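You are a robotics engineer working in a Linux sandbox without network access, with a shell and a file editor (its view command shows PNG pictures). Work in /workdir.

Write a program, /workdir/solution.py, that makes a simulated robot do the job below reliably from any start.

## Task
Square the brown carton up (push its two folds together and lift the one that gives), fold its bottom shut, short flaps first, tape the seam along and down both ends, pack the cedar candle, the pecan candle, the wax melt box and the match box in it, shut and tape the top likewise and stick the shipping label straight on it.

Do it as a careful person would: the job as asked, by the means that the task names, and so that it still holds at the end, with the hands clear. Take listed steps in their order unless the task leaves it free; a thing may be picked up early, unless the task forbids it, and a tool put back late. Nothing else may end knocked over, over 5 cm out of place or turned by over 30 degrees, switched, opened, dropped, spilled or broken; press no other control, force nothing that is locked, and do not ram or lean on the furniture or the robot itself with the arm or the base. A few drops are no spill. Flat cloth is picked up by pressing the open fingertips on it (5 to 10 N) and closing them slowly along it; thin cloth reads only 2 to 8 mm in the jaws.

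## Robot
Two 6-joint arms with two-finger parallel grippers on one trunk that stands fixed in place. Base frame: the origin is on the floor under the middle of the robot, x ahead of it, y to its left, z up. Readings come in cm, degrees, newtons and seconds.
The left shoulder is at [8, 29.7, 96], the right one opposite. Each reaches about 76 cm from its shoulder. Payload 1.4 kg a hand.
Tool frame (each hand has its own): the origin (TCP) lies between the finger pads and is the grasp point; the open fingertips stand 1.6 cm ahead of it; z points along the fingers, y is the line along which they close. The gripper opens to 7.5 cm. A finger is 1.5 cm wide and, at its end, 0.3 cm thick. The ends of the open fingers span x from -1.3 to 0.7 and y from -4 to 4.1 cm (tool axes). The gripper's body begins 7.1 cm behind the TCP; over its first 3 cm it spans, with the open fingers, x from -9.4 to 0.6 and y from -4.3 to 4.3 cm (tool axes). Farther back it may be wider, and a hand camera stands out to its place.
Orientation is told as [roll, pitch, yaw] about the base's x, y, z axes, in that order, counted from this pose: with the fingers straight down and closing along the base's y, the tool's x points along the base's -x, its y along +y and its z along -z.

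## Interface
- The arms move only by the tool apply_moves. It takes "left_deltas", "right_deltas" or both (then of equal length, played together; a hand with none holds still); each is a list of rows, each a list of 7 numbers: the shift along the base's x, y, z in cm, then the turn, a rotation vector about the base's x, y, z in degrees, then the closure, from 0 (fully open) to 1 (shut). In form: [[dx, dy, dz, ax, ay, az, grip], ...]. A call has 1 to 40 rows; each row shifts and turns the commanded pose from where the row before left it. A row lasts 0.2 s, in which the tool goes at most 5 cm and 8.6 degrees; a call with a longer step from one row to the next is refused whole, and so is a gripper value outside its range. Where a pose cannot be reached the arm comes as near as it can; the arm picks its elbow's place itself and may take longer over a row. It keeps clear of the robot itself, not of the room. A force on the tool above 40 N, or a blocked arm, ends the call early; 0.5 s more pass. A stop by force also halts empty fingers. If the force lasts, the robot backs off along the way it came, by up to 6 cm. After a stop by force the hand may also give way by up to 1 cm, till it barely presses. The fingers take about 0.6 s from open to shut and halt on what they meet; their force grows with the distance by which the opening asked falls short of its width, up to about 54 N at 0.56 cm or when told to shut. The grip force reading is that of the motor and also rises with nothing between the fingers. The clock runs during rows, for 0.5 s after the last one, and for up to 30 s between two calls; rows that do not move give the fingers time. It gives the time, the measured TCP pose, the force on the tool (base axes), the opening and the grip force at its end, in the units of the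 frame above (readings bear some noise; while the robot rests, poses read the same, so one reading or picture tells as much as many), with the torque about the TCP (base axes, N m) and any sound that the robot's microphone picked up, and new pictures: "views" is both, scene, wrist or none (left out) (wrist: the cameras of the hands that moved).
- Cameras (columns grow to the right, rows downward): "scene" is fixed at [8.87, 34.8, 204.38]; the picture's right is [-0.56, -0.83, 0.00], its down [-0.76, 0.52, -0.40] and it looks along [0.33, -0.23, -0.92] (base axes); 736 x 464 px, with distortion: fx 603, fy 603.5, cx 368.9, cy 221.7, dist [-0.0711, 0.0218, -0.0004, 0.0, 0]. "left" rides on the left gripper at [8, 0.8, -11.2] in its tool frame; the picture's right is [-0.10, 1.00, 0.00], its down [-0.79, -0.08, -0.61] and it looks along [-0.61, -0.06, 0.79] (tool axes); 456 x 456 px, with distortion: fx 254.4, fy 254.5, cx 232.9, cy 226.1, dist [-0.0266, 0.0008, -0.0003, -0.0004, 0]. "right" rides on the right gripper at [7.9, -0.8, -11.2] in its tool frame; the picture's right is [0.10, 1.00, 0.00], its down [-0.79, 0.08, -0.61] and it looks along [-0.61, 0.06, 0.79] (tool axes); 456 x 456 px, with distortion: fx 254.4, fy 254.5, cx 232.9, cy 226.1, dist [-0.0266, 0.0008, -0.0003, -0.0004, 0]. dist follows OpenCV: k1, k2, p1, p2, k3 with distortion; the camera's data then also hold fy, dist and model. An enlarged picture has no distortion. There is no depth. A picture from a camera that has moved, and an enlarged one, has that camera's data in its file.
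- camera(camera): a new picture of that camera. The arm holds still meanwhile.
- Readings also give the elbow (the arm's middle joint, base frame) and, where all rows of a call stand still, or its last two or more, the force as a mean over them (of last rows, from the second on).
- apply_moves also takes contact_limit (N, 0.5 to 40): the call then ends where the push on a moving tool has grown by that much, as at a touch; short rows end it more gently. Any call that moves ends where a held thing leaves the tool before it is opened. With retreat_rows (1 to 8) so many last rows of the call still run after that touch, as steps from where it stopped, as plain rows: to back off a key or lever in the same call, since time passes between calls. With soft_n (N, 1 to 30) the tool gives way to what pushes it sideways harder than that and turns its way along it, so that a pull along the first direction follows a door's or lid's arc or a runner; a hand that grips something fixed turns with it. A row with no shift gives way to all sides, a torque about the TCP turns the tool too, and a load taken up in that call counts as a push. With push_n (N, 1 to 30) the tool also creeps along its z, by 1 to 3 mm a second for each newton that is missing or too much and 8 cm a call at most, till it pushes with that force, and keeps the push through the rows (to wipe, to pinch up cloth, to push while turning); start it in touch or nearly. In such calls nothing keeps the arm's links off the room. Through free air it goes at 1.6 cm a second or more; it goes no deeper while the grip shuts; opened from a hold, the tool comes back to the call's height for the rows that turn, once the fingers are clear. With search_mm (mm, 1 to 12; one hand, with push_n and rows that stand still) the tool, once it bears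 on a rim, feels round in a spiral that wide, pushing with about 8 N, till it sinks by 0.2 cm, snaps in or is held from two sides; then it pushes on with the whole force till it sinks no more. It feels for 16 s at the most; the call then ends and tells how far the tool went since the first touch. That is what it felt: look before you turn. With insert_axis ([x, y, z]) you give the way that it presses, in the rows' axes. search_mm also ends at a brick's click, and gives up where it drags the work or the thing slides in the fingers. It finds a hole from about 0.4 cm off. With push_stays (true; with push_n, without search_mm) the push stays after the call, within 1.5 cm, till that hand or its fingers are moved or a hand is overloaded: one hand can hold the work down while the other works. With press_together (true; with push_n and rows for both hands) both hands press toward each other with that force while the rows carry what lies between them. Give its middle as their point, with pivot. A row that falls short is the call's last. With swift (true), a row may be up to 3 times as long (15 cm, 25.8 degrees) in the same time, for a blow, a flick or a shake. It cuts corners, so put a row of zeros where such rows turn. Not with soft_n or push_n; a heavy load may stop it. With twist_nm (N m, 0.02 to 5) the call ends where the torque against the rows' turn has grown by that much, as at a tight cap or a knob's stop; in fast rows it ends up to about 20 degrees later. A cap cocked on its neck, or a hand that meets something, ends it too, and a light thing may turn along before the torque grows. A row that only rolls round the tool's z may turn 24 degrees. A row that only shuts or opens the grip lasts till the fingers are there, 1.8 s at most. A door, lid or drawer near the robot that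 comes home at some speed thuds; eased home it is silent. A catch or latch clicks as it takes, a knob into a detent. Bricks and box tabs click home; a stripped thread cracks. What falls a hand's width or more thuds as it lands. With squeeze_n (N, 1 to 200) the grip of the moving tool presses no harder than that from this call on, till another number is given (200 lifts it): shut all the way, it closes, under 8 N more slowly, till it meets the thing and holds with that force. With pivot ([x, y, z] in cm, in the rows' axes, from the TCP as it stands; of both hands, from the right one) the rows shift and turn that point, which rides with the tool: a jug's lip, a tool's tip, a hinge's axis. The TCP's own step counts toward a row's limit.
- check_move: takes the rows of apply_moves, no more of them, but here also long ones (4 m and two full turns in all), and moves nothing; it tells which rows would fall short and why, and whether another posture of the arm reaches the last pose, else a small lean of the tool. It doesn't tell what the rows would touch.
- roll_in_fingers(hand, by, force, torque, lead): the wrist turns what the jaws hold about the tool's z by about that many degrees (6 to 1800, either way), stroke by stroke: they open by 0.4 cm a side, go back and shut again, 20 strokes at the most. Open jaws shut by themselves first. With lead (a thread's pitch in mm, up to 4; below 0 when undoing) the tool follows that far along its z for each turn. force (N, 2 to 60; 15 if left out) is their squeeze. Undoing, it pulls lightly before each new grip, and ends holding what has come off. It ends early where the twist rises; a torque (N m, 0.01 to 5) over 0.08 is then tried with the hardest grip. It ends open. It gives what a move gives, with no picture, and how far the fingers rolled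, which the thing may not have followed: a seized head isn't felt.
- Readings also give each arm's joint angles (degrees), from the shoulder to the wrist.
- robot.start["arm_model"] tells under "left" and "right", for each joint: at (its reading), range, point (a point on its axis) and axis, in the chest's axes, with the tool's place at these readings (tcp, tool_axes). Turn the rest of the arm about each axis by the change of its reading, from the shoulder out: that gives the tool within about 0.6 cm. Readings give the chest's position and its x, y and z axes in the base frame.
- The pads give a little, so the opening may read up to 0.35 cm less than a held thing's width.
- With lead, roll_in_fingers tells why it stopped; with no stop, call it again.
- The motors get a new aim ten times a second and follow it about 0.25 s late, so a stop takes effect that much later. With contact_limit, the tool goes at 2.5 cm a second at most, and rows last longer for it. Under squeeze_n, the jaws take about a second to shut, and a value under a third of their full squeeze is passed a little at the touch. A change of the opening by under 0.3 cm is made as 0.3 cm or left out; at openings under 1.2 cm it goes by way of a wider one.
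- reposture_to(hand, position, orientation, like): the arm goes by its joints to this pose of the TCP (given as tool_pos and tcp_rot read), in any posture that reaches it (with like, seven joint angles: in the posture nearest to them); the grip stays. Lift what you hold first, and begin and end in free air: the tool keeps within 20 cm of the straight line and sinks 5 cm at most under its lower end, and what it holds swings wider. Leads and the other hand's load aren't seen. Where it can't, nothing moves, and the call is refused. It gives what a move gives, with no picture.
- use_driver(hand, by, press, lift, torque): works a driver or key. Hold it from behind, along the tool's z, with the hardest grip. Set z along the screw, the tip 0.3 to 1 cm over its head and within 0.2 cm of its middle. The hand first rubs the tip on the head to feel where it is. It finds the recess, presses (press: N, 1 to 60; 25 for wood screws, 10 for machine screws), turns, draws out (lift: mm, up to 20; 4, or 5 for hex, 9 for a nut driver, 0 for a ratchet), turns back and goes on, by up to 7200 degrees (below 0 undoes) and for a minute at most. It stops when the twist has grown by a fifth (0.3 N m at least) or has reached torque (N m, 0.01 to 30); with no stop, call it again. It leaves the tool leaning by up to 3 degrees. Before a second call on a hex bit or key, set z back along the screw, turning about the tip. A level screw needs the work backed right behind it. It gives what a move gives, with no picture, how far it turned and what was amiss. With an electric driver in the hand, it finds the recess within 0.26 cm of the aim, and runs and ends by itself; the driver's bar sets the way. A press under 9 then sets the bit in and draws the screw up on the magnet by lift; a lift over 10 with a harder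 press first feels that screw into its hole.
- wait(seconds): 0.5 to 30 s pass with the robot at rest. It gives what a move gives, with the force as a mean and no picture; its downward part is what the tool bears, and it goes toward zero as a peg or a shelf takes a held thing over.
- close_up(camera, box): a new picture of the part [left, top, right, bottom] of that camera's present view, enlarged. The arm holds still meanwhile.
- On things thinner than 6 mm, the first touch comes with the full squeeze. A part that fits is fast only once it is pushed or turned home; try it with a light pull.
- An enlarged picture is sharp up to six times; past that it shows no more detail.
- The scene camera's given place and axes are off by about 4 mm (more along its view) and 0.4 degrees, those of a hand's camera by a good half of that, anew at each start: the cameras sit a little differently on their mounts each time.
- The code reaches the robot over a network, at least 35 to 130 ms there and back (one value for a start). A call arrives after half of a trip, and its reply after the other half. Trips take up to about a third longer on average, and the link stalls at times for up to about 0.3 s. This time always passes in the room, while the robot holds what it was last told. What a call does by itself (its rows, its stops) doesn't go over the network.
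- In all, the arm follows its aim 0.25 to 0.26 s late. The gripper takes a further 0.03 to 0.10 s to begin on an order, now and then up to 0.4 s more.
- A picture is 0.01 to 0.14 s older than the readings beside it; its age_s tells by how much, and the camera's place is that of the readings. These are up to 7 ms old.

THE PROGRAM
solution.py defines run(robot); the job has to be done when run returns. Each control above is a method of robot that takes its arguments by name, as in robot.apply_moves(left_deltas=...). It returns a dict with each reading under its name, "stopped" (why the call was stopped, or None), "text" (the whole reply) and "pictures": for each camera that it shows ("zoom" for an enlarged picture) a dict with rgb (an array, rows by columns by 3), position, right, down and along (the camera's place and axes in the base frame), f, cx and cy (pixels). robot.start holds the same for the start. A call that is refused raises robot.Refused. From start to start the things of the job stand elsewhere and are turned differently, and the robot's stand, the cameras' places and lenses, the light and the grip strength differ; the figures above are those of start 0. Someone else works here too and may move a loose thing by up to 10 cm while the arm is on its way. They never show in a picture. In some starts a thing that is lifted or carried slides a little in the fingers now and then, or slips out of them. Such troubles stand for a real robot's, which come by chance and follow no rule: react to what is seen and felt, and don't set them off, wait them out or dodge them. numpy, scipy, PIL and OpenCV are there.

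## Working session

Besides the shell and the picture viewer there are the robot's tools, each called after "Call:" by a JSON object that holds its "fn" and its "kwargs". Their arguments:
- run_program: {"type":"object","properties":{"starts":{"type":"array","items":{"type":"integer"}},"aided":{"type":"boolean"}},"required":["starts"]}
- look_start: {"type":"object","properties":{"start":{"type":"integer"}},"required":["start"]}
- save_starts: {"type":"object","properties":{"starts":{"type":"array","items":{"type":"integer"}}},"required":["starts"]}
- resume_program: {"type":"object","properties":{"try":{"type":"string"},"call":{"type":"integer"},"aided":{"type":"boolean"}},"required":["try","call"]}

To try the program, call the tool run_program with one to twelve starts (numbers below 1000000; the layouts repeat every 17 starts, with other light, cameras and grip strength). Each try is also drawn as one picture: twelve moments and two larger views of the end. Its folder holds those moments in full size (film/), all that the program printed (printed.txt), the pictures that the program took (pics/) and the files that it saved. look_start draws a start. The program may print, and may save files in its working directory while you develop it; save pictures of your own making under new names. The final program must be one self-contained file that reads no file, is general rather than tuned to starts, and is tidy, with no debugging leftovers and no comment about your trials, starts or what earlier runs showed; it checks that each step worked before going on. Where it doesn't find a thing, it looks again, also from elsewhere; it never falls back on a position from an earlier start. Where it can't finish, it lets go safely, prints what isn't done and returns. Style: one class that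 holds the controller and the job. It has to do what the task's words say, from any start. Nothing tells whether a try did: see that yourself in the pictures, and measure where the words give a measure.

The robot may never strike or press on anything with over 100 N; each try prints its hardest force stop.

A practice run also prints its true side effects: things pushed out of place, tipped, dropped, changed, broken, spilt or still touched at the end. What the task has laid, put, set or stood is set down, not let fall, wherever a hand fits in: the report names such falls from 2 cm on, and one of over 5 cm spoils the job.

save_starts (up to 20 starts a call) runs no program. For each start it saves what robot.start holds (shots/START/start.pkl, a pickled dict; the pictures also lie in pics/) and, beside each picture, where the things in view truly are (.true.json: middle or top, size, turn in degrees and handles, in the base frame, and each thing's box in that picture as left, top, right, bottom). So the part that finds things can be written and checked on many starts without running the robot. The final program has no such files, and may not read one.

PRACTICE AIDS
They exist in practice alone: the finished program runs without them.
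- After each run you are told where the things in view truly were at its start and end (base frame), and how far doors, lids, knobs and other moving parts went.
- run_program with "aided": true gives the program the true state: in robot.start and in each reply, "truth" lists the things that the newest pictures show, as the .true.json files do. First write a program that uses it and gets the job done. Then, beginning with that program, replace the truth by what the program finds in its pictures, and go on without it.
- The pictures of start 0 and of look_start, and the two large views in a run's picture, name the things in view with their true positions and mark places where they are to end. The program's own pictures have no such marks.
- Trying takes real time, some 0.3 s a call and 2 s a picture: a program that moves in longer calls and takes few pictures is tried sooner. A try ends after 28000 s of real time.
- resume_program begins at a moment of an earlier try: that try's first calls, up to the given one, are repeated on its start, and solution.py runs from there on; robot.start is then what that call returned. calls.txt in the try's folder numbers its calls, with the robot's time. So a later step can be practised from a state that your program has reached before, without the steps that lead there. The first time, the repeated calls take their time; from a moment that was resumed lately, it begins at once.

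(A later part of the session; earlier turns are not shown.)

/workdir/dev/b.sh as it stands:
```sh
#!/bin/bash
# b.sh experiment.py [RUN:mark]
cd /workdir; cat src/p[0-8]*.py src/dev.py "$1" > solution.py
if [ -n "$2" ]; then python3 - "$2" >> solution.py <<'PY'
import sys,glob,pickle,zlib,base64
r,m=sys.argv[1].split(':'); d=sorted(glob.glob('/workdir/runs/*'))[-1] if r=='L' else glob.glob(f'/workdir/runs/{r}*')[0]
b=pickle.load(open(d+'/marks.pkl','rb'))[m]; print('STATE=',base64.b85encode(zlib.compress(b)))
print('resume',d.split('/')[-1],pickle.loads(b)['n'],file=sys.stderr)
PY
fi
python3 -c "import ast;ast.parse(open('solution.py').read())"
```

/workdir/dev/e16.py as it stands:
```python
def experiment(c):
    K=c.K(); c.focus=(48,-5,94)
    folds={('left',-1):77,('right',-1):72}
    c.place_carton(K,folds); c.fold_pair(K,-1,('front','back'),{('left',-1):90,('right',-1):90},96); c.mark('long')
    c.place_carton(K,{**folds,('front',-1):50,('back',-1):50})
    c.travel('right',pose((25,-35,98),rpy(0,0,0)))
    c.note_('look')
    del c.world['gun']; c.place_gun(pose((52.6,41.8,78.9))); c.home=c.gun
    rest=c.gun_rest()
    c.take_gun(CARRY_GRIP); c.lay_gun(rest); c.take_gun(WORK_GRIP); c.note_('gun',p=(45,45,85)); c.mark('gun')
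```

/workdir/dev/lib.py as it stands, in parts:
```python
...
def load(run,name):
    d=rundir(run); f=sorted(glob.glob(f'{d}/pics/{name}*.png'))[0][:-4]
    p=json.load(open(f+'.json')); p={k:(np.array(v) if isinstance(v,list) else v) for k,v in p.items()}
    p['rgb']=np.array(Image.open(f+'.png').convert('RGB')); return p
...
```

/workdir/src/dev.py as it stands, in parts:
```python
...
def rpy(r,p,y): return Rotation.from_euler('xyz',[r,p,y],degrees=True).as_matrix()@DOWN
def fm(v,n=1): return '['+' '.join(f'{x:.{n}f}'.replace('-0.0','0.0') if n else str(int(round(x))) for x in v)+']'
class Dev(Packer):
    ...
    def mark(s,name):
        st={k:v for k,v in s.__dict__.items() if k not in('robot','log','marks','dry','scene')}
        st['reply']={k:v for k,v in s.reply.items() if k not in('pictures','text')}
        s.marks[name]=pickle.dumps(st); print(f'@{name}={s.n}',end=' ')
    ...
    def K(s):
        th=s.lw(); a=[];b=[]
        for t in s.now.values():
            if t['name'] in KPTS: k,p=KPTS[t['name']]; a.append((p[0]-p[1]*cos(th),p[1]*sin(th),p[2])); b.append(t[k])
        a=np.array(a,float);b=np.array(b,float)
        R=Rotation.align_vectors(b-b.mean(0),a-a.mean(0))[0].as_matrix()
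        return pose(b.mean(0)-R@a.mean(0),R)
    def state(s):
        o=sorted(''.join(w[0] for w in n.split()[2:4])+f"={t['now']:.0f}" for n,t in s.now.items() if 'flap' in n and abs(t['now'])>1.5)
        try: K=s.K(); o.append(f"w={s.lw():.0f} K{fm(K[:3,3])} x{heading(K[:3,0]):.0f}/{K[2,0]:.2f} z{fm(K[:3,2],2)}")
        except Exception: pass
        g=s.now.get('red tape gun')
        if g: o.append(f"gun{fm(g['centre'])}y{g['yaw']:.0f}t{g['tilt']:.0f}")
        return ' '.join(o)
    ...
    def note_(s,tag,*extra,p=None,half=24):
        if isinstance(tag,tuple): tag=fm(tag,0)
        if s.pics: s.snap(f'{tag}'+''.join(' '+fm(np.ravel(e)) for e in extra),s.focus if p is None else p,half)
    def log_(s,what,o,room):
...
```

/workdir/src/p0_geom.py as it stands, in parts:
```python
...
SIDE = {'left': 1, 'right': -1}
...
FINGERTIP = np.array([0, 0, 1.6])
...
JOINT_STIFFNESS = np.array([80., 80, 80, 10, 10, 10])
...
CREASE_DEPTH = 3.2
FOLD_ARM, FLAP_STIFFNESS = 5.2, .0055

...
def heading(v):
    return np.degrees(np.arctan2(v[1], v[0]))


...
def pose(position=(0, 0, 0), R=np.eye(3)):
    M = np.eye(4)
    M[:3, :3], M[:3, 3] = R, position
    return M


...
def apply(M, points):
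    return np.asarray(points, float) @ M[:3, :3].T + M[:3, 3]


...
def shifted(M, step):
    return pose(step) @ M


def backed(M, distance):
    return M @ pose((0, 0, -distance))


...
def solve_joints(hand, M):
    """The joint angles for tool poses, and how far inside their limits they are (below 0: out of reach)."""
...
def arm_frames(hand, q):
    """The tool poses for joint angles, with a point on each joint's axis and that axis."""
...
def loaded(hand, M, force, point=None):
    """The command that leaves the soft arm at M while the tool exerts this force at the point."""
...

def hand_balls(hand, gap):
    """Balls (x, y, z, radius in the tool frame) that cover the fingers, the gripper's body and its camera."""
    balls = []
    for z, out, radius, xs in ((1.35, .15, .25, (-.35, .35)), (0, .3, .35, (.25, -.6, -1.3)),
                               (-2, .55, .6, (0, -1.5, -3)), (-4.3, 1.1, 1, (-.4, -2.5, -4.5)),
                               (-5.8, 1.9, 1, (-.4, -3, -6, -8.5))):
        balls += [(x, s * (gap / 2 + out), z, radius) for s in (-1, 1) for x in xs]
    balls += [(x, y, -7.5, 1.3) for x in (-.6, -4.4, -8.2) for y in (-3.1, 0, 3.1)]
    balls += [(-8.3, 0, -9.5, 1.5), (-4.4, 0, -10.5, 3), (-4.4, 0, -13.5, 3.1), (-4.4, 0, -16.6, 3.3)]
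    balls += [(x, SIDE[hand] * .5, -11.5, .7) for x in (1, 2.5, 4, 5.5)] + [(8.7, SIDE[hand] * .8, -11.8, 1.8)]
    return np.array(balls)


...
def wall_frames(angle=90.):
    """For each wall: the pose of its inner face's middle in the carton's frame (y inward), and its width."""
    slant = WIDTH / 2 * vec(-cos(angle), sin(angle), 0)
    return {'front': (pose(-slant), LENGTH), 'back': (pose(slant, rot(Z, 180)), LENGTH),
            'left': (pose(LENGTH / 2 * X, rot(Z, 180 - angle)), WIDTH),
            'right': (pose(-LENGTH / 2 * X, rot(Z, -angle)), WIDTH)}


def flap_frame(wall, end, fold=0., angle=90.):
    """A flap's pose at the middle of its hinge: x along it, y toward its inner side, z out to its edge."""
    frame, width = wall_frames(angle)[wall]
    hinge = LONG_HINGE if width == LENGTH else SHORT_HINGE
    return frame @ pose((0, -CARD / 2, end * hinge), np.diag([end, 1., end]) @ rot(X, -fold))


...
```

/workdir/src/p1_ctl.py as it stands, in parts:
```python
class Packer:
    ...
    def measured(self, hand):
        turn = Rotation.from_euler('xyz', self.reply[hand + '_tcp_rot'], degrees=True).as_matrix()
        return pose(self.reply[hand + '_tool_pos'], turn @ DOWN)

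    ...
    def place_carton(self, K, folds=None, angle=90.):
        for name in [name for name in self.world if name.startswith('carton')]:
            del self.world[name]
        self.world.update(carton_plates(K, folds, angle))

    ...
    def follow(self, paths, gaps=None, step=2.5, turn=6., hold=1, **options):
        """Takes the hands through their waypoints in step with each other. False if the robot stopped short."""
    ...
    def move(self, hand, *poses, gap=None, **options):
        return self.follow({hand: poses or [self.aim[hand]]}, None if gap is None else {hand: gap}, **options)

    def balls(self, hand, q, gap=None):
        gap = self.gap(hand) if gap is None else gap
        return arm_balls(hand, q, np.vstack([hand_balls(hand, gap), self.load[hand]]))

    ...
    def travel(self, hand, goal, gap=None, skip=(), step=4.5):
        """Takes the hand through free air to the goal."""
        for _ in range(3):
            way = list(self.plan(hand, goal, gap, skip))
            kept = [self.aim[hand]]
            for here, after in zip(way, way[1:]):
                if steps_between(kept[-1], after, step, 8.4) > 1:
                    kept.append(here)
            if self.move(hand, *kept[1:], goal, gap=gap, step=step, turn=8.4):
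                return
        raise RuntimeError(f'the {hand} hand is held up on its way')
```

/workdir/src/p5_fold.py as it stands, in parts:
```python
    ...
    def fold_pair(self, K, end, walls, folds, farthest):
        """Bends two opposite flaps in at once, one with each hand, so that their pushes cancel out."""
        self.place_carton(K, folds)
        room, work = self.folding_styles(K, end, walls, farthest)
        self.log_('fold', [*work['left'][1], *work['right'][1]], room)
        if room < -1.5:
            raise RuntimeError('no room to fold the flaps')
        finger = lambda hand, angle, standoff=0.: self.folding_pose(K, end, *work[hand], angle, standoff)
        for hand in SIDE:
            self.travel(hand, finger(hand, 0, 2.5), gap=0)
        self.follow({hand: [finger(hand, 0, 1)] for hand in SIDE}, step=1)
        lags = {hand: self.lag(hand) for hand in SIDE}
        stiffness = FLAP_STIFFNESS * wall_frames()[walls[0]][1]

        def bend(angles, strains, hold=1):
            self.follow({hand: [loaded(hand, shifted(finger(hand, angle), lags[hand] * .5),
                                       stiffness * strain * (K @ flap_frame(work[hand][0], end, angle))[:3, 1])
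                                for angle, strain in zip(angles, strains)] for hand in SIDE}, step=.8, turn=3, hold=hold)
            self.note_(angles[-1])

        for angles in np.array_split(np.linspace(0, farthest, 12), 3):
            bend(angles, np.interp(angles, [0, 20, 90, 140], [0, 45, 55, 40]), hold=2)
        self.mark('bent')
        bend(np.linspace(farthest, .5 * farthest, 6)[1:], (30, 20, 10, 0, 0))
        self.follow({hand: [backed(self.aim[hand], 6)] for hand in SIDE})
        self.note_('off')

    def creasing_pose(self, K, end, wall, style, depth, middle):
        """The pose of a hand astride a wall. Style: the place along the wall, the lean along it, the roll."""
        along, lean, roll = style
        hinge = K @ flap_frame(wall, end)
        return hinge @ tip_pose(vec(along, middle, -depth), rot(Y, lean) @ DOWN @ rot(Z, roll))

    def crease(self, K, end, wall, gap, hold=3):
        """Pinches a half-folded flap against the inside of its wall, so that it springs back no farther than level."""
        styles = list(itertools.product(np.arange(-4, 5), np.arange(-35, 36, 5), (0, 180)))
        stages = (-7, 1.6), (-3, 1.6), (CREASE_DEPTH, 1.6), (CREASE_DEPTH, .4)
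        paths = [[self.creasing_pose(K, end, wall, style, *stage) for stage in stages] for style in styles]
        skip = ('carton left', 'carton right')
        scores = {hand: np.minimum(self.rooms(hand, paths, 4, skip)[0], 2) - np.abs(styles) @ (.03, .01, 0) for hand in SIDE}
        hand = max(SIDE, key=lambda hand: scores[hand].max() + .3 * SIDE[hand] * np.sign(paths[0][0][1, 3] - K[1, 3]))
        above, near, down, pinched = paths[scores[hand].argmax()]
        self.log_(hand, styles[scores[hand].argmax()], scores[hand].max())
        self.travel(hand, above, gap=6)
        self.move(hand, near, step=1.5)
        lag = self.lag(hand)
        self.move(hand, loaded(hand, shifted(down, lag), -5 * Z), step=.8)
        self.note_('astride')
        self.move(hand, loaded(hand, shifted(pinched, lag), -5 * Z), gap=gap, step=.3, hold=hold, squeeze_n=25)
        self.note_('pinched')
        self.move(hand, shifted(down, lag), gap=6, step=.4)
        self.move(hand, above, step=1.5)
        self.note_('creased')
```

View /workdir/dev/o.png

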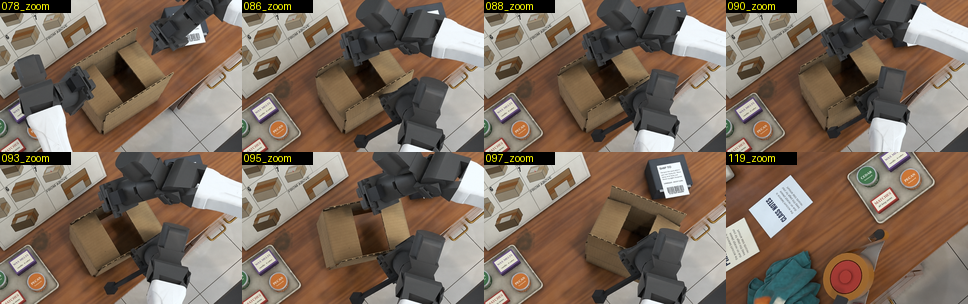

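Call:
{"fn": "resume_program", "kwargs": {"try": "033_start5", "call": 57, "aided": true}}

```text
start 5: the program ran to its end; ended at 167 s after 39 calls; force stops 0; side effects: none; picture: runs/038_start5/film.png
truly, at the start (base frame, cm): brown carton middle [46.2, 3.0, 76.2], turned -92.0 degrees; cedar candle middle [62.0, 29.4, 78.3], turned -91.0 degrees; brown carton inside top [41.7, 3.2, 83.6], turned -92.0 degrees; pecan candle middle [54.0, 20.6, 78.3], turned -91.0 degrees; wax melt box middle [62.0, 20.4, 77.8], turned -91.0 degrees; match box middle [54.0, 29.7, 77.5], turned -91.0 degrees; shipping label middle [49.3, -35.9, 83.5], turned -118.0 degrees; brown carton back bottom flap middle [36.8, -11.1, 77.1], turned to 0.0 degrees (shut 90.0, open 0.0); brown carton back wall middle [45.6, -11.5, 77.1], turned to 178.0 degrees (shut 90.0, open 0.0); brown carton front bottom flap middle [37.5, 3.4, 76.2], turned to 0.0 degrees (shut 90.0, open 0.0); brown carton left bottom flap middle [38.0, 6.6, 76.8], turned to 0.0 degrees (shut 90.0, open 0.0); brown carton left wall middle [46.3, 6.3, 76.8], turned to 2.0 degrees (shut 90.0, open 0.0); brown carton back top flap middle [54.3, -11.8, 77.1], turned to 0.0 degrees (shut 90.0, open 0.0); brown carton front top flap middle [55.0, 2.6, 76.2], turned to 0.0 degrees (shut 90.0, open 0.0); brown carton left top flap middle [54.7, 5.9, 76.8], turned to 0.0 degrees (shut 90.0, open 0.0); teal t-shirt middle [49.1, 63.9, 79.1], its own corners (two of the hem, then the upper outer ends) [[45.9, 62.8, 76.9], [48.5, 62.2, 76.1], [54.9, 55.3, 76.1], [46.4, 73.9, 76.2]], the middle of its top edge [53.4, 65.6, 76.2], 21% lying open
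truly, at the end (base frame, cm): brown carton middle [38.4, -0.8, 88.4], turned -98.0 degrees; cedar candle middle [62.0, 29.4, 78.3], turned -91.0 degrees; brown carton inside top [45.7, -1.8, 92.9], turned -98.0 degrees; pecan candle middle [54.0, 20.6, 78.3], turned -91.0 degrees; wax melt box middle [62.0, 20.4, 77.8], turned -91.0 degrees; match box middle [54.0, 29.7, 77.5], turned -91.0 degrees; shipping label middle [49.3, -35.9, 83.5], turned -118.0 degrees; brown carton left bottom flap middle [46.5, 4.8, 93.0], turned to 91.6 degrees (shut 90.0, open 0.0); brown carton front bottom flap middle [38.4, -0.8, 97.2], turned to 0.7 degrees (shut 90.0, open 0.0); brown carton back bottom flap middle [53.0, -3.5, 97.2], turned to -1.0 degrees (shut 90.0, open 0.0); brown carton left wall middle [47.1, 8.4, 88.4], turned to 87.3 degrees (shut 90.0, open 0.0); brown carton right bottom flap middle [44.9, -9.1, 93.3], turned to 86.0 degrees (shut 90.0, open 0.0); brown carton back wall middle [53.0, -3.5, 88.4], turned to 92.7 degrees (shut 90.0, open 0.0); brown carton left top flap middle [47.1, 8.4, 80.0], turned to -0.0 degrees (shut 90.0, open 0.0); brown carton right wall middle [44.2, -12.8, 88.4], turned to 87.3 degrees (shut 90.0, open 0.0); brown carton front top flap middle [38.4, -0.8, 79.6], turned to 0.6 degrees (shut 90.0, open 0.0)
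truly, parts that move: brown carton back bottom flap turns from 90 (shut) to 0 (open) degrees: 0 at the start, -1 to 0 on the way, -1 at the end; brown carton back wall turns from 90 (shut) to 0 (open) degrees: 178 at the start, 87.8 to 178 on the way, 92.7 at the end; brown carton front bottom flap turns from 90 (shut) to 0 (open) degrees: 0 at the start, -1.3 to 0.7 on the way, 0.7 at the end; brown carton left bottom flap turns from 90 (shut) to 0 (open) degrees: 0 at the start, 0 to 172 on the way, 91.6 at the end; brown carton left wall turns from 90 (shut) to 0 (open) degrees: 2 at the start, 2 to 92.2 on the way, 87.3 at the end; brown carton back top flap turns from 90 (shut) to 0 (open) degrees: 0 at the start, 0 to 1 on the way, 0.8 at the end; brown carton front top flap turns from 90 (shut) to 0 (open) degrees: 0 at the start, 0 to 0.7 on the way, 0.6 at the end; brown carton left top flap turns from 90 (shut) to 0 (open) degrees: 0 at the start, 0 to 0 on the way, -0 at the end
<right: [-4 -10 0] 0.6> #63 astride |l [25.8 34.8 103.3] F[1 1 1] |r [42.3 -13.7 90.4] F[0 0 3] g6.0 lb=77 rb=117 w=92 K[47.3 -5.1 88.4] x84/-0.00 z[0.00 0.00 -1.00]
  #64 STOP stopped in row 7 (right hand): the held thing left the tool; the commanded pose is now the measured one []
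#65 pinched |l [25.8 34.8 103.3] F[2 0 1] |r [42.2 -14.5 89.5] F[2 0 2] g1.9 lb=76 rb=155 w=90 K[47.2 -4.4 88.4] x85/-0.00 z[0.00 0.00 -1.00]
#68 creased |l [25.8 34.7 103.3] F[1 0 0] |r [42.2 -13.7 100.3] F[-4 -1 -2] g6.0 lb=76 rb=81 w=90 K[47.1 -4.8 88.4] x87/0.00 z[0.00 0.00 -1.00]
<right: [-3 -15 0] 0.5> #72 astride |l [25.8 34.7 103.3] F[0 0 0] |r [43.2 -13.9 89.9] F[-1 -1 1] g6.0 lb=76 rb=123 w=90 K[47.1 -4.8 88.4] x87/0.00 z[0.00 0.00 -1.00]
#74 pinched |l [25.8 34.7 103.3] F[0 0 0] |r [43.1 -14.7 89.1] F[-1 0 0] g1.3 lb=76 rb=165 w=89 K[46.8 -3.9 88.4] x89/0.00 z[0.00 0.00 -1.00]
#77 creased |l [25.8 34.7 103.3] F[1 0 0] |r [43.6 -13.7 100.4] F[-3 -1 -1] g6.0 lb=76 rb=86 w=88 K[46.7 -4.9 88.4] x92/0.00 z[0.00 0.00 -1.00]
<left: [1 20 180] 0.1> #82 astride |l [45.2 4.1 89.6] F[2 -1 2] g6.0 |r [25.8 -35.2 103.4] F[2 1 1] g6.0 lb=132 rb=86 w=87 K[46.6 -5.0 88.4] x92/-0.00 z[0.00 0.00 -1.00]
  #83 STOP stopped in row 10 (left hand): the held thing left the tool; the commanded pose is now the measured one []
#84 pinched |l [44.9 5.2 88.8] F[2 -2 2] g2.0 |r [25.8 -35.2 103.4] F[2 0 1] g6.0 lb=160 rb=86 w=87 K[46.3 -4.8 88.4] x91/0.00 z[0.00 0.00 -1.00]
#87 creased |l [45.3 4.2 100.3] F[-4 3 -2] g6.0 |r [25.8 -35.2 103.4] F[1 0 1] g6.0 lb=92 rb=86 w=87 K[46.3 -3.5 88.4] x90/-0.00 z[0.00 0.00 -1.00]
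<left: [0 20 180] 0.2> #91 astride |l [45.8 5.7 89.3] F[-2 1 0] g6.0 |r [25.8 -35.2 103.4] F[0 0 -1] g6.0 lb=134 rb=86 w=87 K[46.4 -3.5 88.4] x90/0.00 z[0.00 0.00 -1.00]
#93 pinched |l [45.8 7.1 88.9] F[0 1 1] g1.3 |r [25.8 -35.2 103.4] F[0 1 1] g6.0 lb=172 rb=86 w=89 K[45.3 -3.4 88.4] x85/-0.00 z[0.00 0.00 -1.00]
#96 creased |l [46.5 5.5 100.5] F[0 1 0] g6.0 |r [25.8 -35.2 103.4] F[-1 -1 1] g6.0 lb=92 rb=86 w=87 K[45.7 -2.2 88.4] x82/-0.00 z[0.00 0.00 -1.00]
@creased=96
```

```bash
cd /workdir; sed -i "s/folds={('left',-1):77,('right',-1):72}/folds={('left',-1):90,('right',-1):90}/" dev/e16.py; dev/b.sh dev/e16.py 038:creased && python3 dev/dry.py 5 -v | cut -c1-120 | grep -v '^#'
```

```text
<fold: [0 45 15 15 0 0 -25 15 30 180] 0.7> #102 26.18181818181818 |l [41.8 -0.7 98.4] F[0 1 0] |r [47.8 -2.7 96.3] F[-1 
@bent=106 #108 48.0 |l [41.9 -1.6 97.2] F[0 1 0] |r [49.7 -2.7 97.6] F[-1 -1 1] lb=92 rb=86 w=87 K[45.7 -2.2 88.4] x82/-
@long=110 #112 look |l [38.5 0.4 101.7] F[0 1 0] |r [25.0 -35.0 96.4] F[-1 -1 1] lb=92 rb=86 w=87 K[45.7 -2.2 88.4] x82/
<lay the gun down: [37.0 49.8 78.9]-43 2.4> #129 gun |l [36.2 50.4 84.3] F[0 1 0] |r [25.0 -35.0 96.4] F[-1 -1 1] lb=92 
@gun=129 100:l:carton front -1=-0.5 r:carton back -1=-0.5 | 103:l:carton front -1=-1.1 r:carton back -1=-1.0 | 105:l:carresume 038_start5 96
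```

Call:
{"fn": "resume_program", "kwargs": {"try": "038_start5", "call": 96, "aided": true}}

```text
start 5: the program ran to its end; ended at 230 s after 35 calls; force stops 0; side effects: order gun is still touched; picture: runs/039_start5/film.png
truly, at the start (base frame, cm): brown carton middle [46.2, 3.0, 76.2], turned -92.0 degrees; cedar candle middle [62.0, 29.4, 78.3], turned -91.0 degrees; brown carton inside top [41.7, 3.2, 83.6], turned -92.0 degrees; pecan candle middle [54.0, 20.6, 78.3], turned -91.0 degrees; wax melt box middle [62.0, 20.4, 77.8], turned -91.0 degrees; match box middle [54.0, 29.7, 77.5], turned -91.0 degrees; shipping label middle [49.3, -35.9, 83.5], turned -118.0 degrees; brown carton back bottom flap middle [36.8, -11.1, 77.1], turned to 0.0 degrees (shut 90.0, open 0.0); brown carton back wall middle [45.6, -11.5, 77.1], turned to 178.0 degrees (shut 90.0, open 0.0); brown carton front bottom flap middle [37.5, 3.4, 76.2], turned to 0.0 degrees (shut 90.0, open 0.0); brown carton left bottom flap middle [38.0, 6.6, 76.8], turned to 0.0 degrees (shut 90.0, open 0.0); brown carton left wall middle [46.3, 6.3, 76.8], turned to 2.0 degrees (shut 90.0, open 0.0); brown carton back top flap middle [54.3, -11.8, 77.1], turned to 0.0 degrees (shut 90.0, open 0.0); brown carton front top flap middle [55.0, 2.6, 76.2], turned to 0.0 degrees (shut 90.0, open 0.0); brown carton left top flap middle [54.7, 5.9, 76.8], turned to 0.0 degrees (shut 90.0, open 0.0); teal t-shirt middle [49.1, 63.9, 79.1], its own corners (two of the hem, then the upper outer ends) [[45.9, 62.8, 76.9], [48.5, 62.2, 76.1], [54.9, 55.3, 76.1], [46.4, 73.9, 76.2]], the middle of its top edge [53.4, 65.6, 76.2], 21% lying open
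truly, at the end (base frame, cm): brown carton middle [46.6, -2.0, 88.4], turned -107.0 degrees; cedar candle middle [62.0, 29.4, 78.3], turned -91.0 degrees; brown carton inside top [53.6, -4.2, 92.9], turned -107.0 degrees; pecan candle middle [54.0, 20.6, 78.3], turned -91.0 degrees; wax melt box middle [62.0, 20.4, 77.8], turned -91.0 degrees; match box middle [54.0, 29.7, 77.5], turned -91.0 degrees; shipping label middle [49.3, -35.9, 83.5], turned -118.0 degrees; red tape gun middle [39.4, 48.0, 85.4], turned -47.0 degrees; teal t-shirt middle [49.1, 63.9, 79.1], its own corners (two of the hem, then the upper outer ends) [[45.9, 62.8, 76.9], [48.5, 62.2, 76.1], [54.9, 55.3, 76.1], [46.4, 73.9, 76.2]], the middle of its top edge [53.4, 65.6, 76.2], 21% lying open; top left desk drawer middle [50.5, 59.6, 59.5], slid to 0.0 (shut 0.0, open 29.7); label feeder middle [51.6, -37.1, 79.7], turned -118.0 degrees; brown carton right wall middle [50.4, -14.5, 88.4], turned to 88.9 degrees (shut 90.0, open 0.0); order tray middle [57.9, 25.0, 76.6], turned -91.0 degrees; brown carton right bottom flap middle [51.6, -11.0, 93.3], turned to 86.2 degrees (shut 90.0, open 0.0); folded booklet middle [71.0, 53.0, 76.1], turned 5.0 degrees; brown carton right top flap middle [50.4, -14.5, 80.0], turned to -0.0 degrees (shut 90.0, open 0.0)
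truly, parts that move: brown carton back bottom flap turns from 90 (shut) to 0 (open) degrees: 0 at the start, -1 to 47.4 on the way, 31.4 at the end; brown carton back wall turns from 90 (shut) to 0 (open) degrees: 178 at the start, 87.8 to 178 on the way, 91.1 at the end; brown carton front bottom flap turns from 90 (shut) to 0 (open) degrees: 0 at the start, -1.6 to 13.8 on the way, -1.5 at the end; brown carton left bottom flap turns from 90 (shut) to 0 (open) degrees: 0 at the start, 0 to 172 on the way, 91.4 at the end; brown carton left wall turns from 90 (shut) to 0 (open) degrees: 2 at the start, 2 to 92.2 on the way, 88.9 at the end; brown carton back top flap turns from 90 (shut) to 0 (open) degrees: 0 at the start, 0 to 6 on the way, 1.1 at the end; brown carton front top flap turns from 90 (shut) to 0 (open) degrees: 0 at the start, -1.8 to 0.7 on the way, 0.1 at the end; brown carton left top flap turns from 90 (shut) to 0 (open) degrees: 0 at the start, 0 to 0 on the way, -0 at the end
<fold: [0 45 15 15 0 0 -25 15 30 180] 0.7> #102 26.18181818181818 |l [39.2 -0.9 97.3] F[-9 2 1] |r [51.8 -3.2 97.7] F[8 1 2] bb=28 fb=11 lb=92 rb=87 w=88 K[45.9 -2.4 88.4] x79/-0.00 z[0.00 0.00 -1.00]
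#104 61.090909090909086 |l [39.7 -0.3 94.5] F[-10 4 4] |r [51.0 -3.5 96.7] F[2 -1 2] bb=47 bt=6 fb=14 ft=-2 lb=92 rb=88 w=89 K[46.8 -2.8 88.4] x77/0.00 z[0.00 0.00 -1.00]
#106 96.0 |l [42.2 -0.6 91.9] F[-3 1 1] |r [48.9 -3.6 92.8] F[-5 -2 3] bb=34 fb=-2 ft=-2 lb=91 rb=86 w=89 K[54.9 -4.3 88.4] x75/-0.00 z[0.00 0.00 -1.00]
@bent=106 #108 48.0 |l [42.2 -1.7 96.8] F[2 -1 1] |r [50.0 -2.8 97.0] F[1 0 1] bb=31 lb=91 rb=86 w=89 K[53.6 -4.3 88.4] x73/-0.00 z[0.00 0.00 -1.00]
#110 off |l [38.7 0.2 101.6] F[1 0 0] |r [48.1 -5.3 101.4] F[0 1 -2] bb=31 lb=91 rb=86 w=89 K[53.6 -4.3 88.4] x73/-0.00 z[0.00 0.00 -1.00]
@long=110 #112 look |l [38.7 0.2 101.6] F[2 0 0] |r [25.7 -35.1 96.4] F[0 0 0] bb=31 lb=91 rb=86 w=89 K[53.6 -4.3 88.4] x73/0.00 z[0.00 0.00 -1.00]
<lay the gun down: [37.0 49.8 78.9]-43 2.4> #131 gun |l [36.1 49.5 83.9] F[0 0 -5] g2.2 |r [25.7 -35.1 96.4] F[0 1 0] rb=86 w=89 K[53.6 -4.3 88.4] x72/0.00 z[0.00 0.00 -1.00] gun[39.4 48.0 85.4]y-47t1
@gun=131
```

```bash
cd /workdir; python3 - <<'E'
s=open('src/p5_fold.py').read()
s=s.replace("""        self.move(hand, loaded(hand, shifted(pinched, lag), -5 * Z), gap=gap, step=.3, hold=hold, squeeze_n=25)
""","""        for _ in range(3):
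            if self.move(hand, loaded(hand, shifted(pinched, lag), -5 * Z), gap=gap, step=.3, hold=hold, squeeze_n=25):
                break
""")
open('src/p5_fold.py','w').write(s)
s=open('dev/e16.py').read()
s=s.replace("    c.place_carton(K,folds); c.fold_pair","""    c.place_carton(K,folds); c.travel('left',pose((25,35,105),rpy(0,-10,0))); c.crease(K,-1,'right',0,hold=6); K=c.K(); c.mark('creased')
    c.place_carton(K,folds); c.fold_pair""")
open('dev/e16.py','w').write(s)
E
dev/b.sh dev/e16.py 038:creased && python3 dev/dry.py 5 -v | cut -c1-120 | grep -v '^#'
```

```text
<right: [-3 -15 0] 0.6> #102 astride |l [25.3 35.0 103.4] F[0 1 0] g6.0 |r [40.7 -11.2 88.5] F[-1 -1 1] g6.0 lb=92 rb=86
@creased=107 <fold: [0 45 15 15 0 0 -25 15 30 180] 0.7> #112 26.18181818181818 |l [41.8 -0.7 98.4] F[0 1 0] |r [47.8 -2.
@bent=116 #118 48.0 |l [41.9 -1.6 97.2] F[0 1 0] |r [49.7 -2.7 97.6] F[-1 -1 1] lb=92 rb=86 w=87 K[45.7 -2.2 88.4] x82/-
@long=120 #122 look |l [38.5 0.4 101.7] F[0 1 0] |r [25.0 -35.0 96.4] F[-1 -1 1] lb=92 rb=86 w=87 K[45.7 -2.2 88.4] x82/
<lay the gun down: [37.0 49.8 78.9]-43 2.4> #139 gun |l [36.2 50.4 84.3] F[0 1 0] |r [25.0 -35.0 96.4] F[-1 -1 1] lb=92 
@gun=139 97:l:j3=2.9 | 100:r:carton right -1=-0.7 r:carton front -1=-0.4 | 103:r:carton front -1=-0.4 r:carton right=-0.resume 038_start5 96
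```

Call:
{"fn": "resume_program", "kwargs": {"try": "038_start5", "call": 96, "aided": true}}

```text
start 5: the program ran to its end; ended at 248 s after 46 calls; force stops 0; side effects: order gun is still touched; picture: runs/040_start5/film.png
truly, at the start (base frame, cm): brown carton middle [46.2, 3.0, 76.2], turned -92.0 degrees; cedar candle middle [62.0, 29.4, 78.3], turned -91.0 degrees; brown carton inside top [41.7, 3.2, 83.6], turned -92.0 degrees; pecan candle middle [54.0, 20.6, 78.3], turned -91.0 degrees; wax melt box middle [62.0, 20.4, 77.8], turned -91.0 degrees; match box middle [54.0, 29.7, 77.5], turned -91.0 degrees; shipping label middle [49.3, -35.9, 83.5], turned -118.0 degrees; brown carton back bottom flap middle [36.8, -11.1, 77.1], turned to 0.0 degrees (shut 90.0, open 0.0); brown carton back wall middle [45.6, -11.5, 77.1], turned to 178.0 degrees (shut 90.0, open 0.0); brown carton front bottom flap middle [37.5, 3.4, 76.2], turned to 0.0 degrees (shut 90.0, open 0.0); brown carton left bottom flap middle [38.0, 6.6, 76.8], turned to 0.0 degrees (shut 90.0, open 0.0); brown carton left wall middle [46.3, 6.3, 76.8], turned to 2.0 degrees (shut 90.0, open 0.0); brown carton back top flap middle [54.3, -11.8, 77.1], turned to 0.0 degrees (shut 90.0, open 0.0); brown carton front top flap middle [55.0, 2.6, 76.2], turned to 0.0 degrees (shut 90.0, open 0.0); brown carton left top flap middle [54.7, 5.9, 76.8], turned to 0.0 degrees (shut 90.0, open 0.0); teal t-shirt middle [49.1, 63.9, 79.1], its own corners (two of the hem, then the upper outer ends) [[45.9, 62.8, 76.9], [48.5, 62.2, 76.1], [54.9, 55.3, 76.1], [46.4, 73.9, 76.2]], the middle of its top edge [53.4, 65.6, 76.2], 21% lying open
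truly, at the end (base frame, cm): brown carton middle [46.5, -1.7, 88.4], turned -113.0 degrees; cedar candle middle [62.0, 29.4, 78.3], turned -91.0 degrees; brown carton inside top [53.4, -4.6, 92.9], turned -113.0 degrees; pecan candle middle [54.0, 20.6, 78.3], turned -91.0 degrees; wax melt box middle [62.0, 20.4, 77.8], turned -91.0 degrees; match box middle [54.0, 29.7, 77.5], turned -91.0 degrees; shipping label middle [49.3, -35.9, 83.5], turned -118.0 degrees; red tape gun middle [35.9, 46.6, 84.6], turned -32.0 degrees; teal t-shirt middle [49.1, 63.9, 79.1], its own corners (two of the hem, then the upper outer ends) [[45.9, 62.8, 76.9], [48.5, 62.2, 76.1], [54.9, 55.3, 76.1], [46.4, 73.9, 76.2]], the middle of its top edge [53.4, 65.6, 76.2], 21% lying open; label feeder middle [51.6, -37.1, 79.7], turned -118.0 degrees; brown carton right wall middle [49.3, -14.6, 88.4], turned to 88.6 degrees (shut 90.0, open 0.0); top left desk drawer middle [50.5, 59.6, 59.5], slid to 0.0 (shut 0.0, open 29.7); brown carton right bottom flap middle [50.7, -11.2, 92.9], turned to 92.0 degrees (shut 90.0, open 0.0); order tray middle [57.9, 25.0, 76.6], turned -91.0 degrees; brown carton right top flap middle [49.2, -14.6, 80.0], turned to -0.0 degrees (shut 90.0, open 0.0); brown carton front bottom flap middle [46.5, -1.7, 97.2], turned to -0.0 degrees (shut 90.0, open 0.0)
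truly, parts that move: brown carton back bottom flap turns from 90 (shut) to 0 (open) degrees: 0 at the start, -1 to 28.8 on the way, 25.7 at the end; brown carton back wall turns from 90 (shut) to 0 (open) degrees: 178 at the start, 91.1 to 178 on the way, 91.4 at the end; brown carton front bottom flap turns from 90 (shut) to 0 (open) degrees: 0 at the start, 0 to 9.4 on the way, -0 at the end; brown carton left bottom flap turns from 90 (shut) to 0 (open) degrees: 0 at the start, 0 to 91.6 on the way, 91.3 at the end; brown carton left wall turns from 90 (shut) to 0 (open) degrees: 2 at the start, 2 to 88.9 on the way, 88.6 at the end; brown carton back top flap turns from 90 (shut) to 0 (open) degrees: 0 at the start, 0 to 0.9 on the way, 0.9 at the end; brown carton front top flap turns from 90 (shut) to 0 (open) degrees: 0 at the start, -1.6 to 0.8 on the way, -0.4 at the end; brown carton left top flap turns from 90 (shut) to 0 (open) degrees: 0 at the start, 0 to 0 on the way, -0 at the end
<right: [-3 -15 0] 0.6> #102 astride |l [25.6 35.1 103.5] F[2 0 1] g6.0 |r [41.2 -11.2 89.5] F[0 1 2] g6.0 lb=92 rb=128 w=87 K[45.6 -2.1 88.4] x82/0.00 z[0.00 0.00 -1.00]
#104 pinched |l [25.6 35.1 103.5] F[1 -1 1] g6.0 |r [40.8 -12.0 88.8] F[0 0 2] g0.8 lb=91 rb=172 w=88 K[45.0 -1.3 88.4] x86/-0.00 z[0.00 0.00 -1.00]
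#107 creased |l [25.6 35.1 103.5] F[1 0 1] g6.0 |r [41.9 -10.7 100.3] F[-3 -2 -2] g6.0 lb=91 rb=94 w=87 K[44.7 -2.4 88.4] x88/-0.00 z[0.00 0.00 -1.00]
@creased=107 <fold: [2 45 15 30 0 -2 -25 15 30 180] 0.6> #112 26.18181818181818 |l [38.1 -3.7 96.8] F[-8 1 0] |r [51.0 -5.1 97.8] F[9 0 2] bb=28 fb=9 lb=91 rb=92 w=87 K[45.3 -2.7 88.4] x83/-0.00 z[0.00 0.00 -1.00]
#114 61.090909090909086 |l [41.5 -2.8 94.1] F[-1 0 1] |r [46.0 -5.6 94.7] F[0 0 0] bb=25 fb=2 ft=-2 lb=91 rb=92 w=87 K[50.1 -4.3 88.4] x71/-0.00 z[0.00 0.00 -1.00]
#116 96.0 |l [40.3 -2.3 89.5] F[-2 1 0] |r [48.0 -5.7 93.2] F[-6 -2 5] bb=29 lb=91 rb=92 w=89 K[54.1 -5.1 88.7] x70/-0.00 z[0.04 0.01 -1.00]
@bent=116 #118 48.0 |l [41.2 -4.4 97.0] F[4 -1 0] |r [49.0 -4.5 97.3] F[5 1 0] bb=26 lb=91 rb=92 w=89 K[53.3 -4.7 88.4] x67/-0.00 z[0.00 0.00 -1.00]
#120 off |l [38.0 -1.6 101.3] F[1 -1 0] |r [47.5 -7.2 101.7] F[0 -1 -1] bb=26 lb=91 rb=92 w=89 K[53.3 -4.7 88.4] x67/-0.00 z[0.00 0.00 -1.00]
@long=120 #122 look |l [38.0 -1.6 101.3] F[2 -1 0] |r [25.8 -35.0 96.1] F[2 0 1] bb=26 lb=91 rb=92 w=89 K[53.3 -4.7 88.4] x67/-0.00 z[0.00 0.00 -1.00]
<lay the gun down: [37.0 49.8 78.9]-43 2.4>   #129 STOP stopped in row 8 (left hand): the held thing left the tool; the commanded pose is now the measured one []
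#142 gun |l [32.5 47.2 83.9] F[0 0 -6] g2.2 |r [25.8 -34.9 96.2] F[0 1 0] rb=92 w=89 K[53.3 -4.7 88.4] x68/-0.00 z[0.00 0.00 -1.00] gun[35.9 46.6 84.6]y-32t1
@gun=142
```

```bash
cd /workdir; python3 - <<'E'
s=open('src/p0_geom.py').read()
s=s.replace('''def hand_balls(hand, gap):''','''def stiffness(hand, M, point):
    """The force in N for each cm by which this point of the tool is pushed off its place, as a matrix."""
    _, points, joint_axes = arm_frames(hand, solve_joints(hand, M)[0])
    levers = np.cross(joint_axes, point - points)
    return np.linalg.inv(levers.T @ (levers / JOINT_STIFFNESS[:, None]) / 100)


def capped(v, limit):
    return v * min(1., limit / max(np.linalg.norm(v), 1e-9))


def hand_balls(hand, gap):''')
s=s.replace("FOLD_ARM, FLAP_STIFFNESS = 5.2, .0055","FOLD_ARM, FLAP_FORCE = 5.5, .37")
open('src/p0_geom.py','w').write(s)
s=open('src/p1_ctl.py').read()
s=s.replace('''    def balls(self, hand, q, gap=None):''','''    def steer(self, targets, forces, extra, limit=6., point=FINGERTIP, **options):
        """One step under load. What the hands then lag behind goes into the extra force for the next step."""
        self.follow({hand: [loaded(hand, M, forces[hand] + extra[hand], apply(M, point))] for hand, M in targets.items()},
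                    **options)
        lags = {hand: apply(M, point) - apply(self.measured(hand), point) for hand, M in targets.items()}
        for hand, M in targets.items():
            extra[hand] = capped(extra[hand] + .7 * stiffness(hand, M, apply(M, point)) @ lags[hand], limit)
        return lags

    def balls(self, hand, q, gap=None):''')
open('src/p1_ctl.py','w').write(s)
s=open('src/p5_fold.py').read()
a=s.index("        self.follow({hand: [finger(hand, 0, 1)] for hand in SIDE}, step=1)"); b=s.index("    def creasing_pose")
s=s[:a]+'''        extra = {hand: np.zeros(3) for hand in SIDE}
        push = FLAP_FORCE * wall_frames()[walls[0]][1]

        def bend(angle, share, standoff=0.):
            forces = {hand: push * share * (K @ flap_frame(work[hand][0], end, angle))[:3, 1] for hand in SIDE}
            lags = self.steer({hand: finger(hand, angle, standoff) for hand in SIDE}, forces, extra, step=.8, turn=3)
            self.note_(int(angle), *extra.values())
            return lags

        bend(0, 0, 1)
        for angle in np.r_[0, 8, 16, 25, np.arange(35, farthest + 1, 10)]:
            bend(angle, np.interp(angle, [0, 16], [.3, 1]))
        self.mark('bent')
        self.follow({hand: [finger(hand, angle) for angle in (80, 65, 50)] + [finger(hand, 45, 2)] for hand in SIDE}, step=1.2)
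        self.follow({hand: [backed(self.aim[hand], 5)] for hand in SIDE})
        self.note_('off')

'''+s[b:]
open('src/p5_fold.py','w').write(s)
s=open('src/dev.py').read()
s=s.replace("''.join(' '+fm(np.ravel(e)) for e in extra)","''.join(' '+fm(np.ravel(e),0 if np.size(e)==3 else 1) for e in extra)")
s=s.replace("""x{heading(K[:3,0]):.0f}/{K[2,0]:.2f} z{fm(K[:3,2],2)}")""","""x{heading(K[:3,0]):.0f}"+(f"/{K[2,0]:.2f} z{fm(K[:3,2],2)}" if abs(K[2,2])<.9995 else ''))""")
open('src/dev.py','w').write(s)
E
cat > dev/e19.py <<'E'
def experiment(c):
    K=c.K(); c.focus=(48,-5,94)
    folds={('left',-1):90,('right',-1):90}
    c.place_carton(K,folds); c.fold_pair(K,-1,('front','back'),folds,95); c.mark('long')
E
dev/b.sh dev/e19.py 040:creased && python3 dev/dry.py 5 -v | cut -c1-120 | grep -v '^#'
```

```text
<fold: [0 45 30 15 90 0 -25 15 30 90] 0.8> #112 0 [0 0 0] [0 0 0] |l [35.9 -2.1 99.0] F[1 0 1] |r [55.1 -2.8 99.0] F[-3 
@bent=134 #137 off |l [36.3 -0.8 102.6] F[1 0 1] |r [48.6 -5.1 103.4] F[-3 -2 -2] lb=91 rb=94 w=87 K[44.7 -2.4 88.4] x88
@long=137 108:l:carton front -1=-0.4 arms=0.5 | 109:arms=1.1 r:carton back -1=-0.5 | 113:r:carton back -1=-0.3 l:carton resume 040_start5 107
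```

Call:
{"fn": "resume_program", "kwargs": {"try": "040_start5", "call": 107, "aided": true}}

```text
start 5: the program ran to its end; ended at 216 s after 30 calls; force stops 0; side effects: none; picture: runs/041_start5/film.png
truly, at the start (base frame, cm): brown carton middle [46.2, 3.0, 76.2], turned -92.0 degrees; cedar candle middle [62.0, 29.4, 78.3], turned -91.0 degrees; brown carton inside top [41.7, 3.2, 83.6], turned -92.0 degrees; pecan candle middle [54.0, 20.6, 78.3], turned -91.0 degrees; wax melt box middle [62.0, 20.4, 77.8], turned -91.0 degrees; match box middle [54.0, 29.7, 77.5], turned -91.0 degrees; shipping label middle [49.3, -35.9, 83.5], turned -118.0 degrees; brown carton back bottom flap middle [36.8, -11.1, 77.1], turned to 0.0 degrees (shut 90.0, open 0.0); brown carton back wall middle [45.6, -11.5, 77.1], turned to 178.0 degrees (shut 90.0, open 0.0); brown carton front bottom flap middle [37.5, 3.4, 76.2], turned to 0.0 degrees (shut 90.0, open 0.0); brown carton left bottom flap middle [38.0, 6.6, 76.8], turned to 0.0 degrees (shut 90.0, open 0.0); brown carton left wall middle [46.3, 6.3, 76.8], turned to 2.0 degrees (shut 90.0, open 0.0); brown carton back top flap middle [54.3, -11.8, 77.1], turned to 0.0 degrees (shut 90.0, open 0.0); brown carton front top flap middle [55.0, 2.6, 76.2], turned to 0.0 degrees (shut 90.0, open 0.0); brown carton left top flap middle [54.7, 5.9, 76.8], turned to 0.0 degrees (shut 90.0, open 0.0); teal t-shirt middle [49.1, 63.9, 79.1], its own corners (two of the hem, then the upper outer ends) [[45.9, 62.8, 76.9], [48.5, 62.2, 76.1], [54.9, 55.3, 76.1], [46.4, 73.9, 76.2]], the middle of its top edge [53.4, 65.6, 76.2], 21% lying open
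truly, at the end (base frame, cm): brown carton middle [39.5, -8.4, 88.4], turned -43.0 degrees; cedar candle middle [62.0, 29.4, 78.3], turned -91.0 degrees; brown carton inside top [44.5, -3.0, 92.9], turned -43.0 degrees; pecan candle middle [54.0, 20.6, 78.3], turned -91.0 degrees; wax melt box middle [62.0, 20.4, 77.8], turned -91.0 degrees; match box middle [54.0, 29.7, 77.5], turned -91.0 degrees; shipping label middle [49.3, -35.9, 83.5], turned -118.0 degrees; brown carton back bottom flap middle [50.1, 2.1, 97.2], turned to -1.4 degrees (shut 90.0, open 0.0); brown carton front bottom flap middle [39.4, -8.5, 97.2], turned to -1.5 degrees (shut 90.0, open 0.0); brown carton left bottom flap middle [39.5, 1.4, 93.0], turned to 91.7 degrees (shut 90.0, open 0.0); brown carton right bottom flap middle [50.0, -7.9, 92.9], turned to 92.1 degrees (shut 90.0, open 0.0); brown carton left wall middle [37.0, 4.1, 88.4], turned to 87.3 degrees (shut 90.0, open 0.0); brown carton right wall middle [52.6, -10.5, 88.4], turned to 87.3 degrees (shut 90.0, open 0.0); brown carton back wall middle [50.1, 2.0, 88.4], turned to 92.7 degrees (shut 90.0, open 0.0); brown carton left top flap middle [37.0, 4.1, 80.0], turned to -0.0 degrees (shut 90.0, open 0.0); brown carton front top flap middle [39.6, -8.3, 79.6], turned to 2.0 degrees (shut 90.0, open 0.0)
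truly, parts that move: brown carton back bottom flap turns from 90 (shut) to 0 (open) degrees: 0 at the start, -1.6 to 0 on the way, -1.4 at the end; brown carton back wall turns from 90 (shut) to 0 (open) degrees: 178 at the start, 92.2 to 178 on the way, 92.7 at the end; brown carton front bottom flap turns from 90 (shut) to 0 (open) degrees: 0 at the start, -4.1 to 0.7 on the way, -1.5 at the end; brown carton left bottom flap turns from 90 (shut) to 0 (open) degrees: 0 at the start, 0 to 91.8 on the way, 91.7 at the end; brown carton left wall turns from 90 (shut) to 0 (open) degrees: 2 at the start, 2 to 87.4 on the way, 87.3 at the end; brown carton back top flap turns from 90 (shut) to 0 (open) degrees: 0 at the start, 0 to 0.8 on the way, 0.7 at the end; brown carton front top flap turns from 90 (shut) to 0 (open) degrees: 0 at the start, -0.1 to 2 on the way, 2 at the end; brown carton left top flap turns from 90 (shut) to 0 (open) degrees: 0 at the start, 0 to 0 on the way, -0 at the end
<fold: [0 45 30 15 90 0 -25 15 30 90] 0.8> #112 0 [2 -1 -3] [-1 0 1] |l [36.0 -2.0 100.4] F[-2 1 1] |r [55.7 -3.3 98.3] F[4 1 0] lb=91 rb=92 w=87 K[45.1 -1.7 88.4] x140
#114 0 [1 -1 -3] [-1 0 2] |l [37.5 -1.9 99.5] F[-2 2 2] |r [53.2 -2.5 98.3] F[2 2 1] lb=91 rb=92 w=87 K[45.1 -1.7 88.4] x140
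#116 8 [-2 -1 -1] [1 -1 2] |l [38.7 -1.8 98.9] F[-1 2 0] |r [50.8 -2.5 97.7] F[3 2 0] lb=91 rb=92 w=87 K[45.1 -1.7 88.4] x140
#118 16 [-5 -1 0] [4 0 3] |l [39.2 -1.8 98.6] F[-2 2 -1] |r [49.0 -2.7 97.1] F[4 0 0] lb=91 rb=92 w=87 K[45.1 -1.7 88.4] x140
#120 25 [-5 -1 0] [4 -1 4] |l [39.4 -2.1 98.5] F[-3 4 0] |r [49.5 -2.8 97.3] F[4 2 1] lb=91 rb=92 w=87 K[45.0 -1.8 88.5] x140
#122 35 [-5 0 0] [4 -1 5] |l [39.8 -2.5 98.0] F[-1 1 3] |r [48.8 -2.9 97.0] F[4 1 0] lb=91 rb=92 w=87 K[44.8 -2.0 88.6] x140/0.00 z[0.02 0.03 -1.00]
#124 45 [-4 0 2] [4 0 5] |l [40.0 -2.3 96.4] F[-1 1 2] |r [47.8 -3.2 97.0] F[-1 0 -1] lb=91 rb=92 w=87 K[44.3 -2.7 89.1] x140/-0.00 z[0.06 0.07 -1.00]
#126 55 [-3 0 3] [4 0 5] |l [40.5 -1.9 95.5] F[-2 3 1] |r [47.5 -3.1 96.4] F[-2 -1 0] fb=-2 lb=91 rb=92 w=87 K[44.0 -3.1 89.3] x140/-0.00 z[0.08 0.10 -0.99]
#128 65 [-2 0 4] [3 0 5] |l [41.0 -2.2 94.7] F[-1 2 0] |r [47.4 -2.8 95.8] F[-4 -1 -1] fb=-2 lb=91 rb=92 w=87 K[43.7 -3.4 89.5] x139/-0.00 z[0.10 0.12 -0.99]
#130 75 [-1 0 5] [2 0 6] |l [41.4 -2.1 94.3] F[-2 2 1] |r [47.5 -2.9 94.9] F[-4 -2 -2] fb=-2 lb=92 rb=92 w=87 K[43.7 -3.5 89.5] x139/0.00 z[0.11 0.13 -0.99]
#132 85 [1 -1 4] [1 0 6] |l [41.7 -2.2 94.1] F[-2 3 3] |r [47.6 -2.7 94.3] F[-4 -1 0] fb=-2 lb=92 rb=92 w=87 K[43.7 -3.4 89.4] x140/-0.00 z[0.10 0.11 -0.99]
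#134 95 [3 -1 2] [0 0 6] |l [42.2 -2.5 93.9] F[-2 3 4] |r [47.8 -2.5 93.7] F[-5 -2 0] fb=-4 lb=92 rb=92 w=87 K[43.9 -3.4 89.2] x141/-0.00 z[0.07 0.09 -0.99]
@bent=134 #137 off |l [36.6 -0.8 102.1] F[1 0 0] |r [49.1 -5.0 102.3] F[-1 0 0] ft=2 lb=92 rb=92 w=87 K[44.8 -3.2 88.4] x137
@long=137
```

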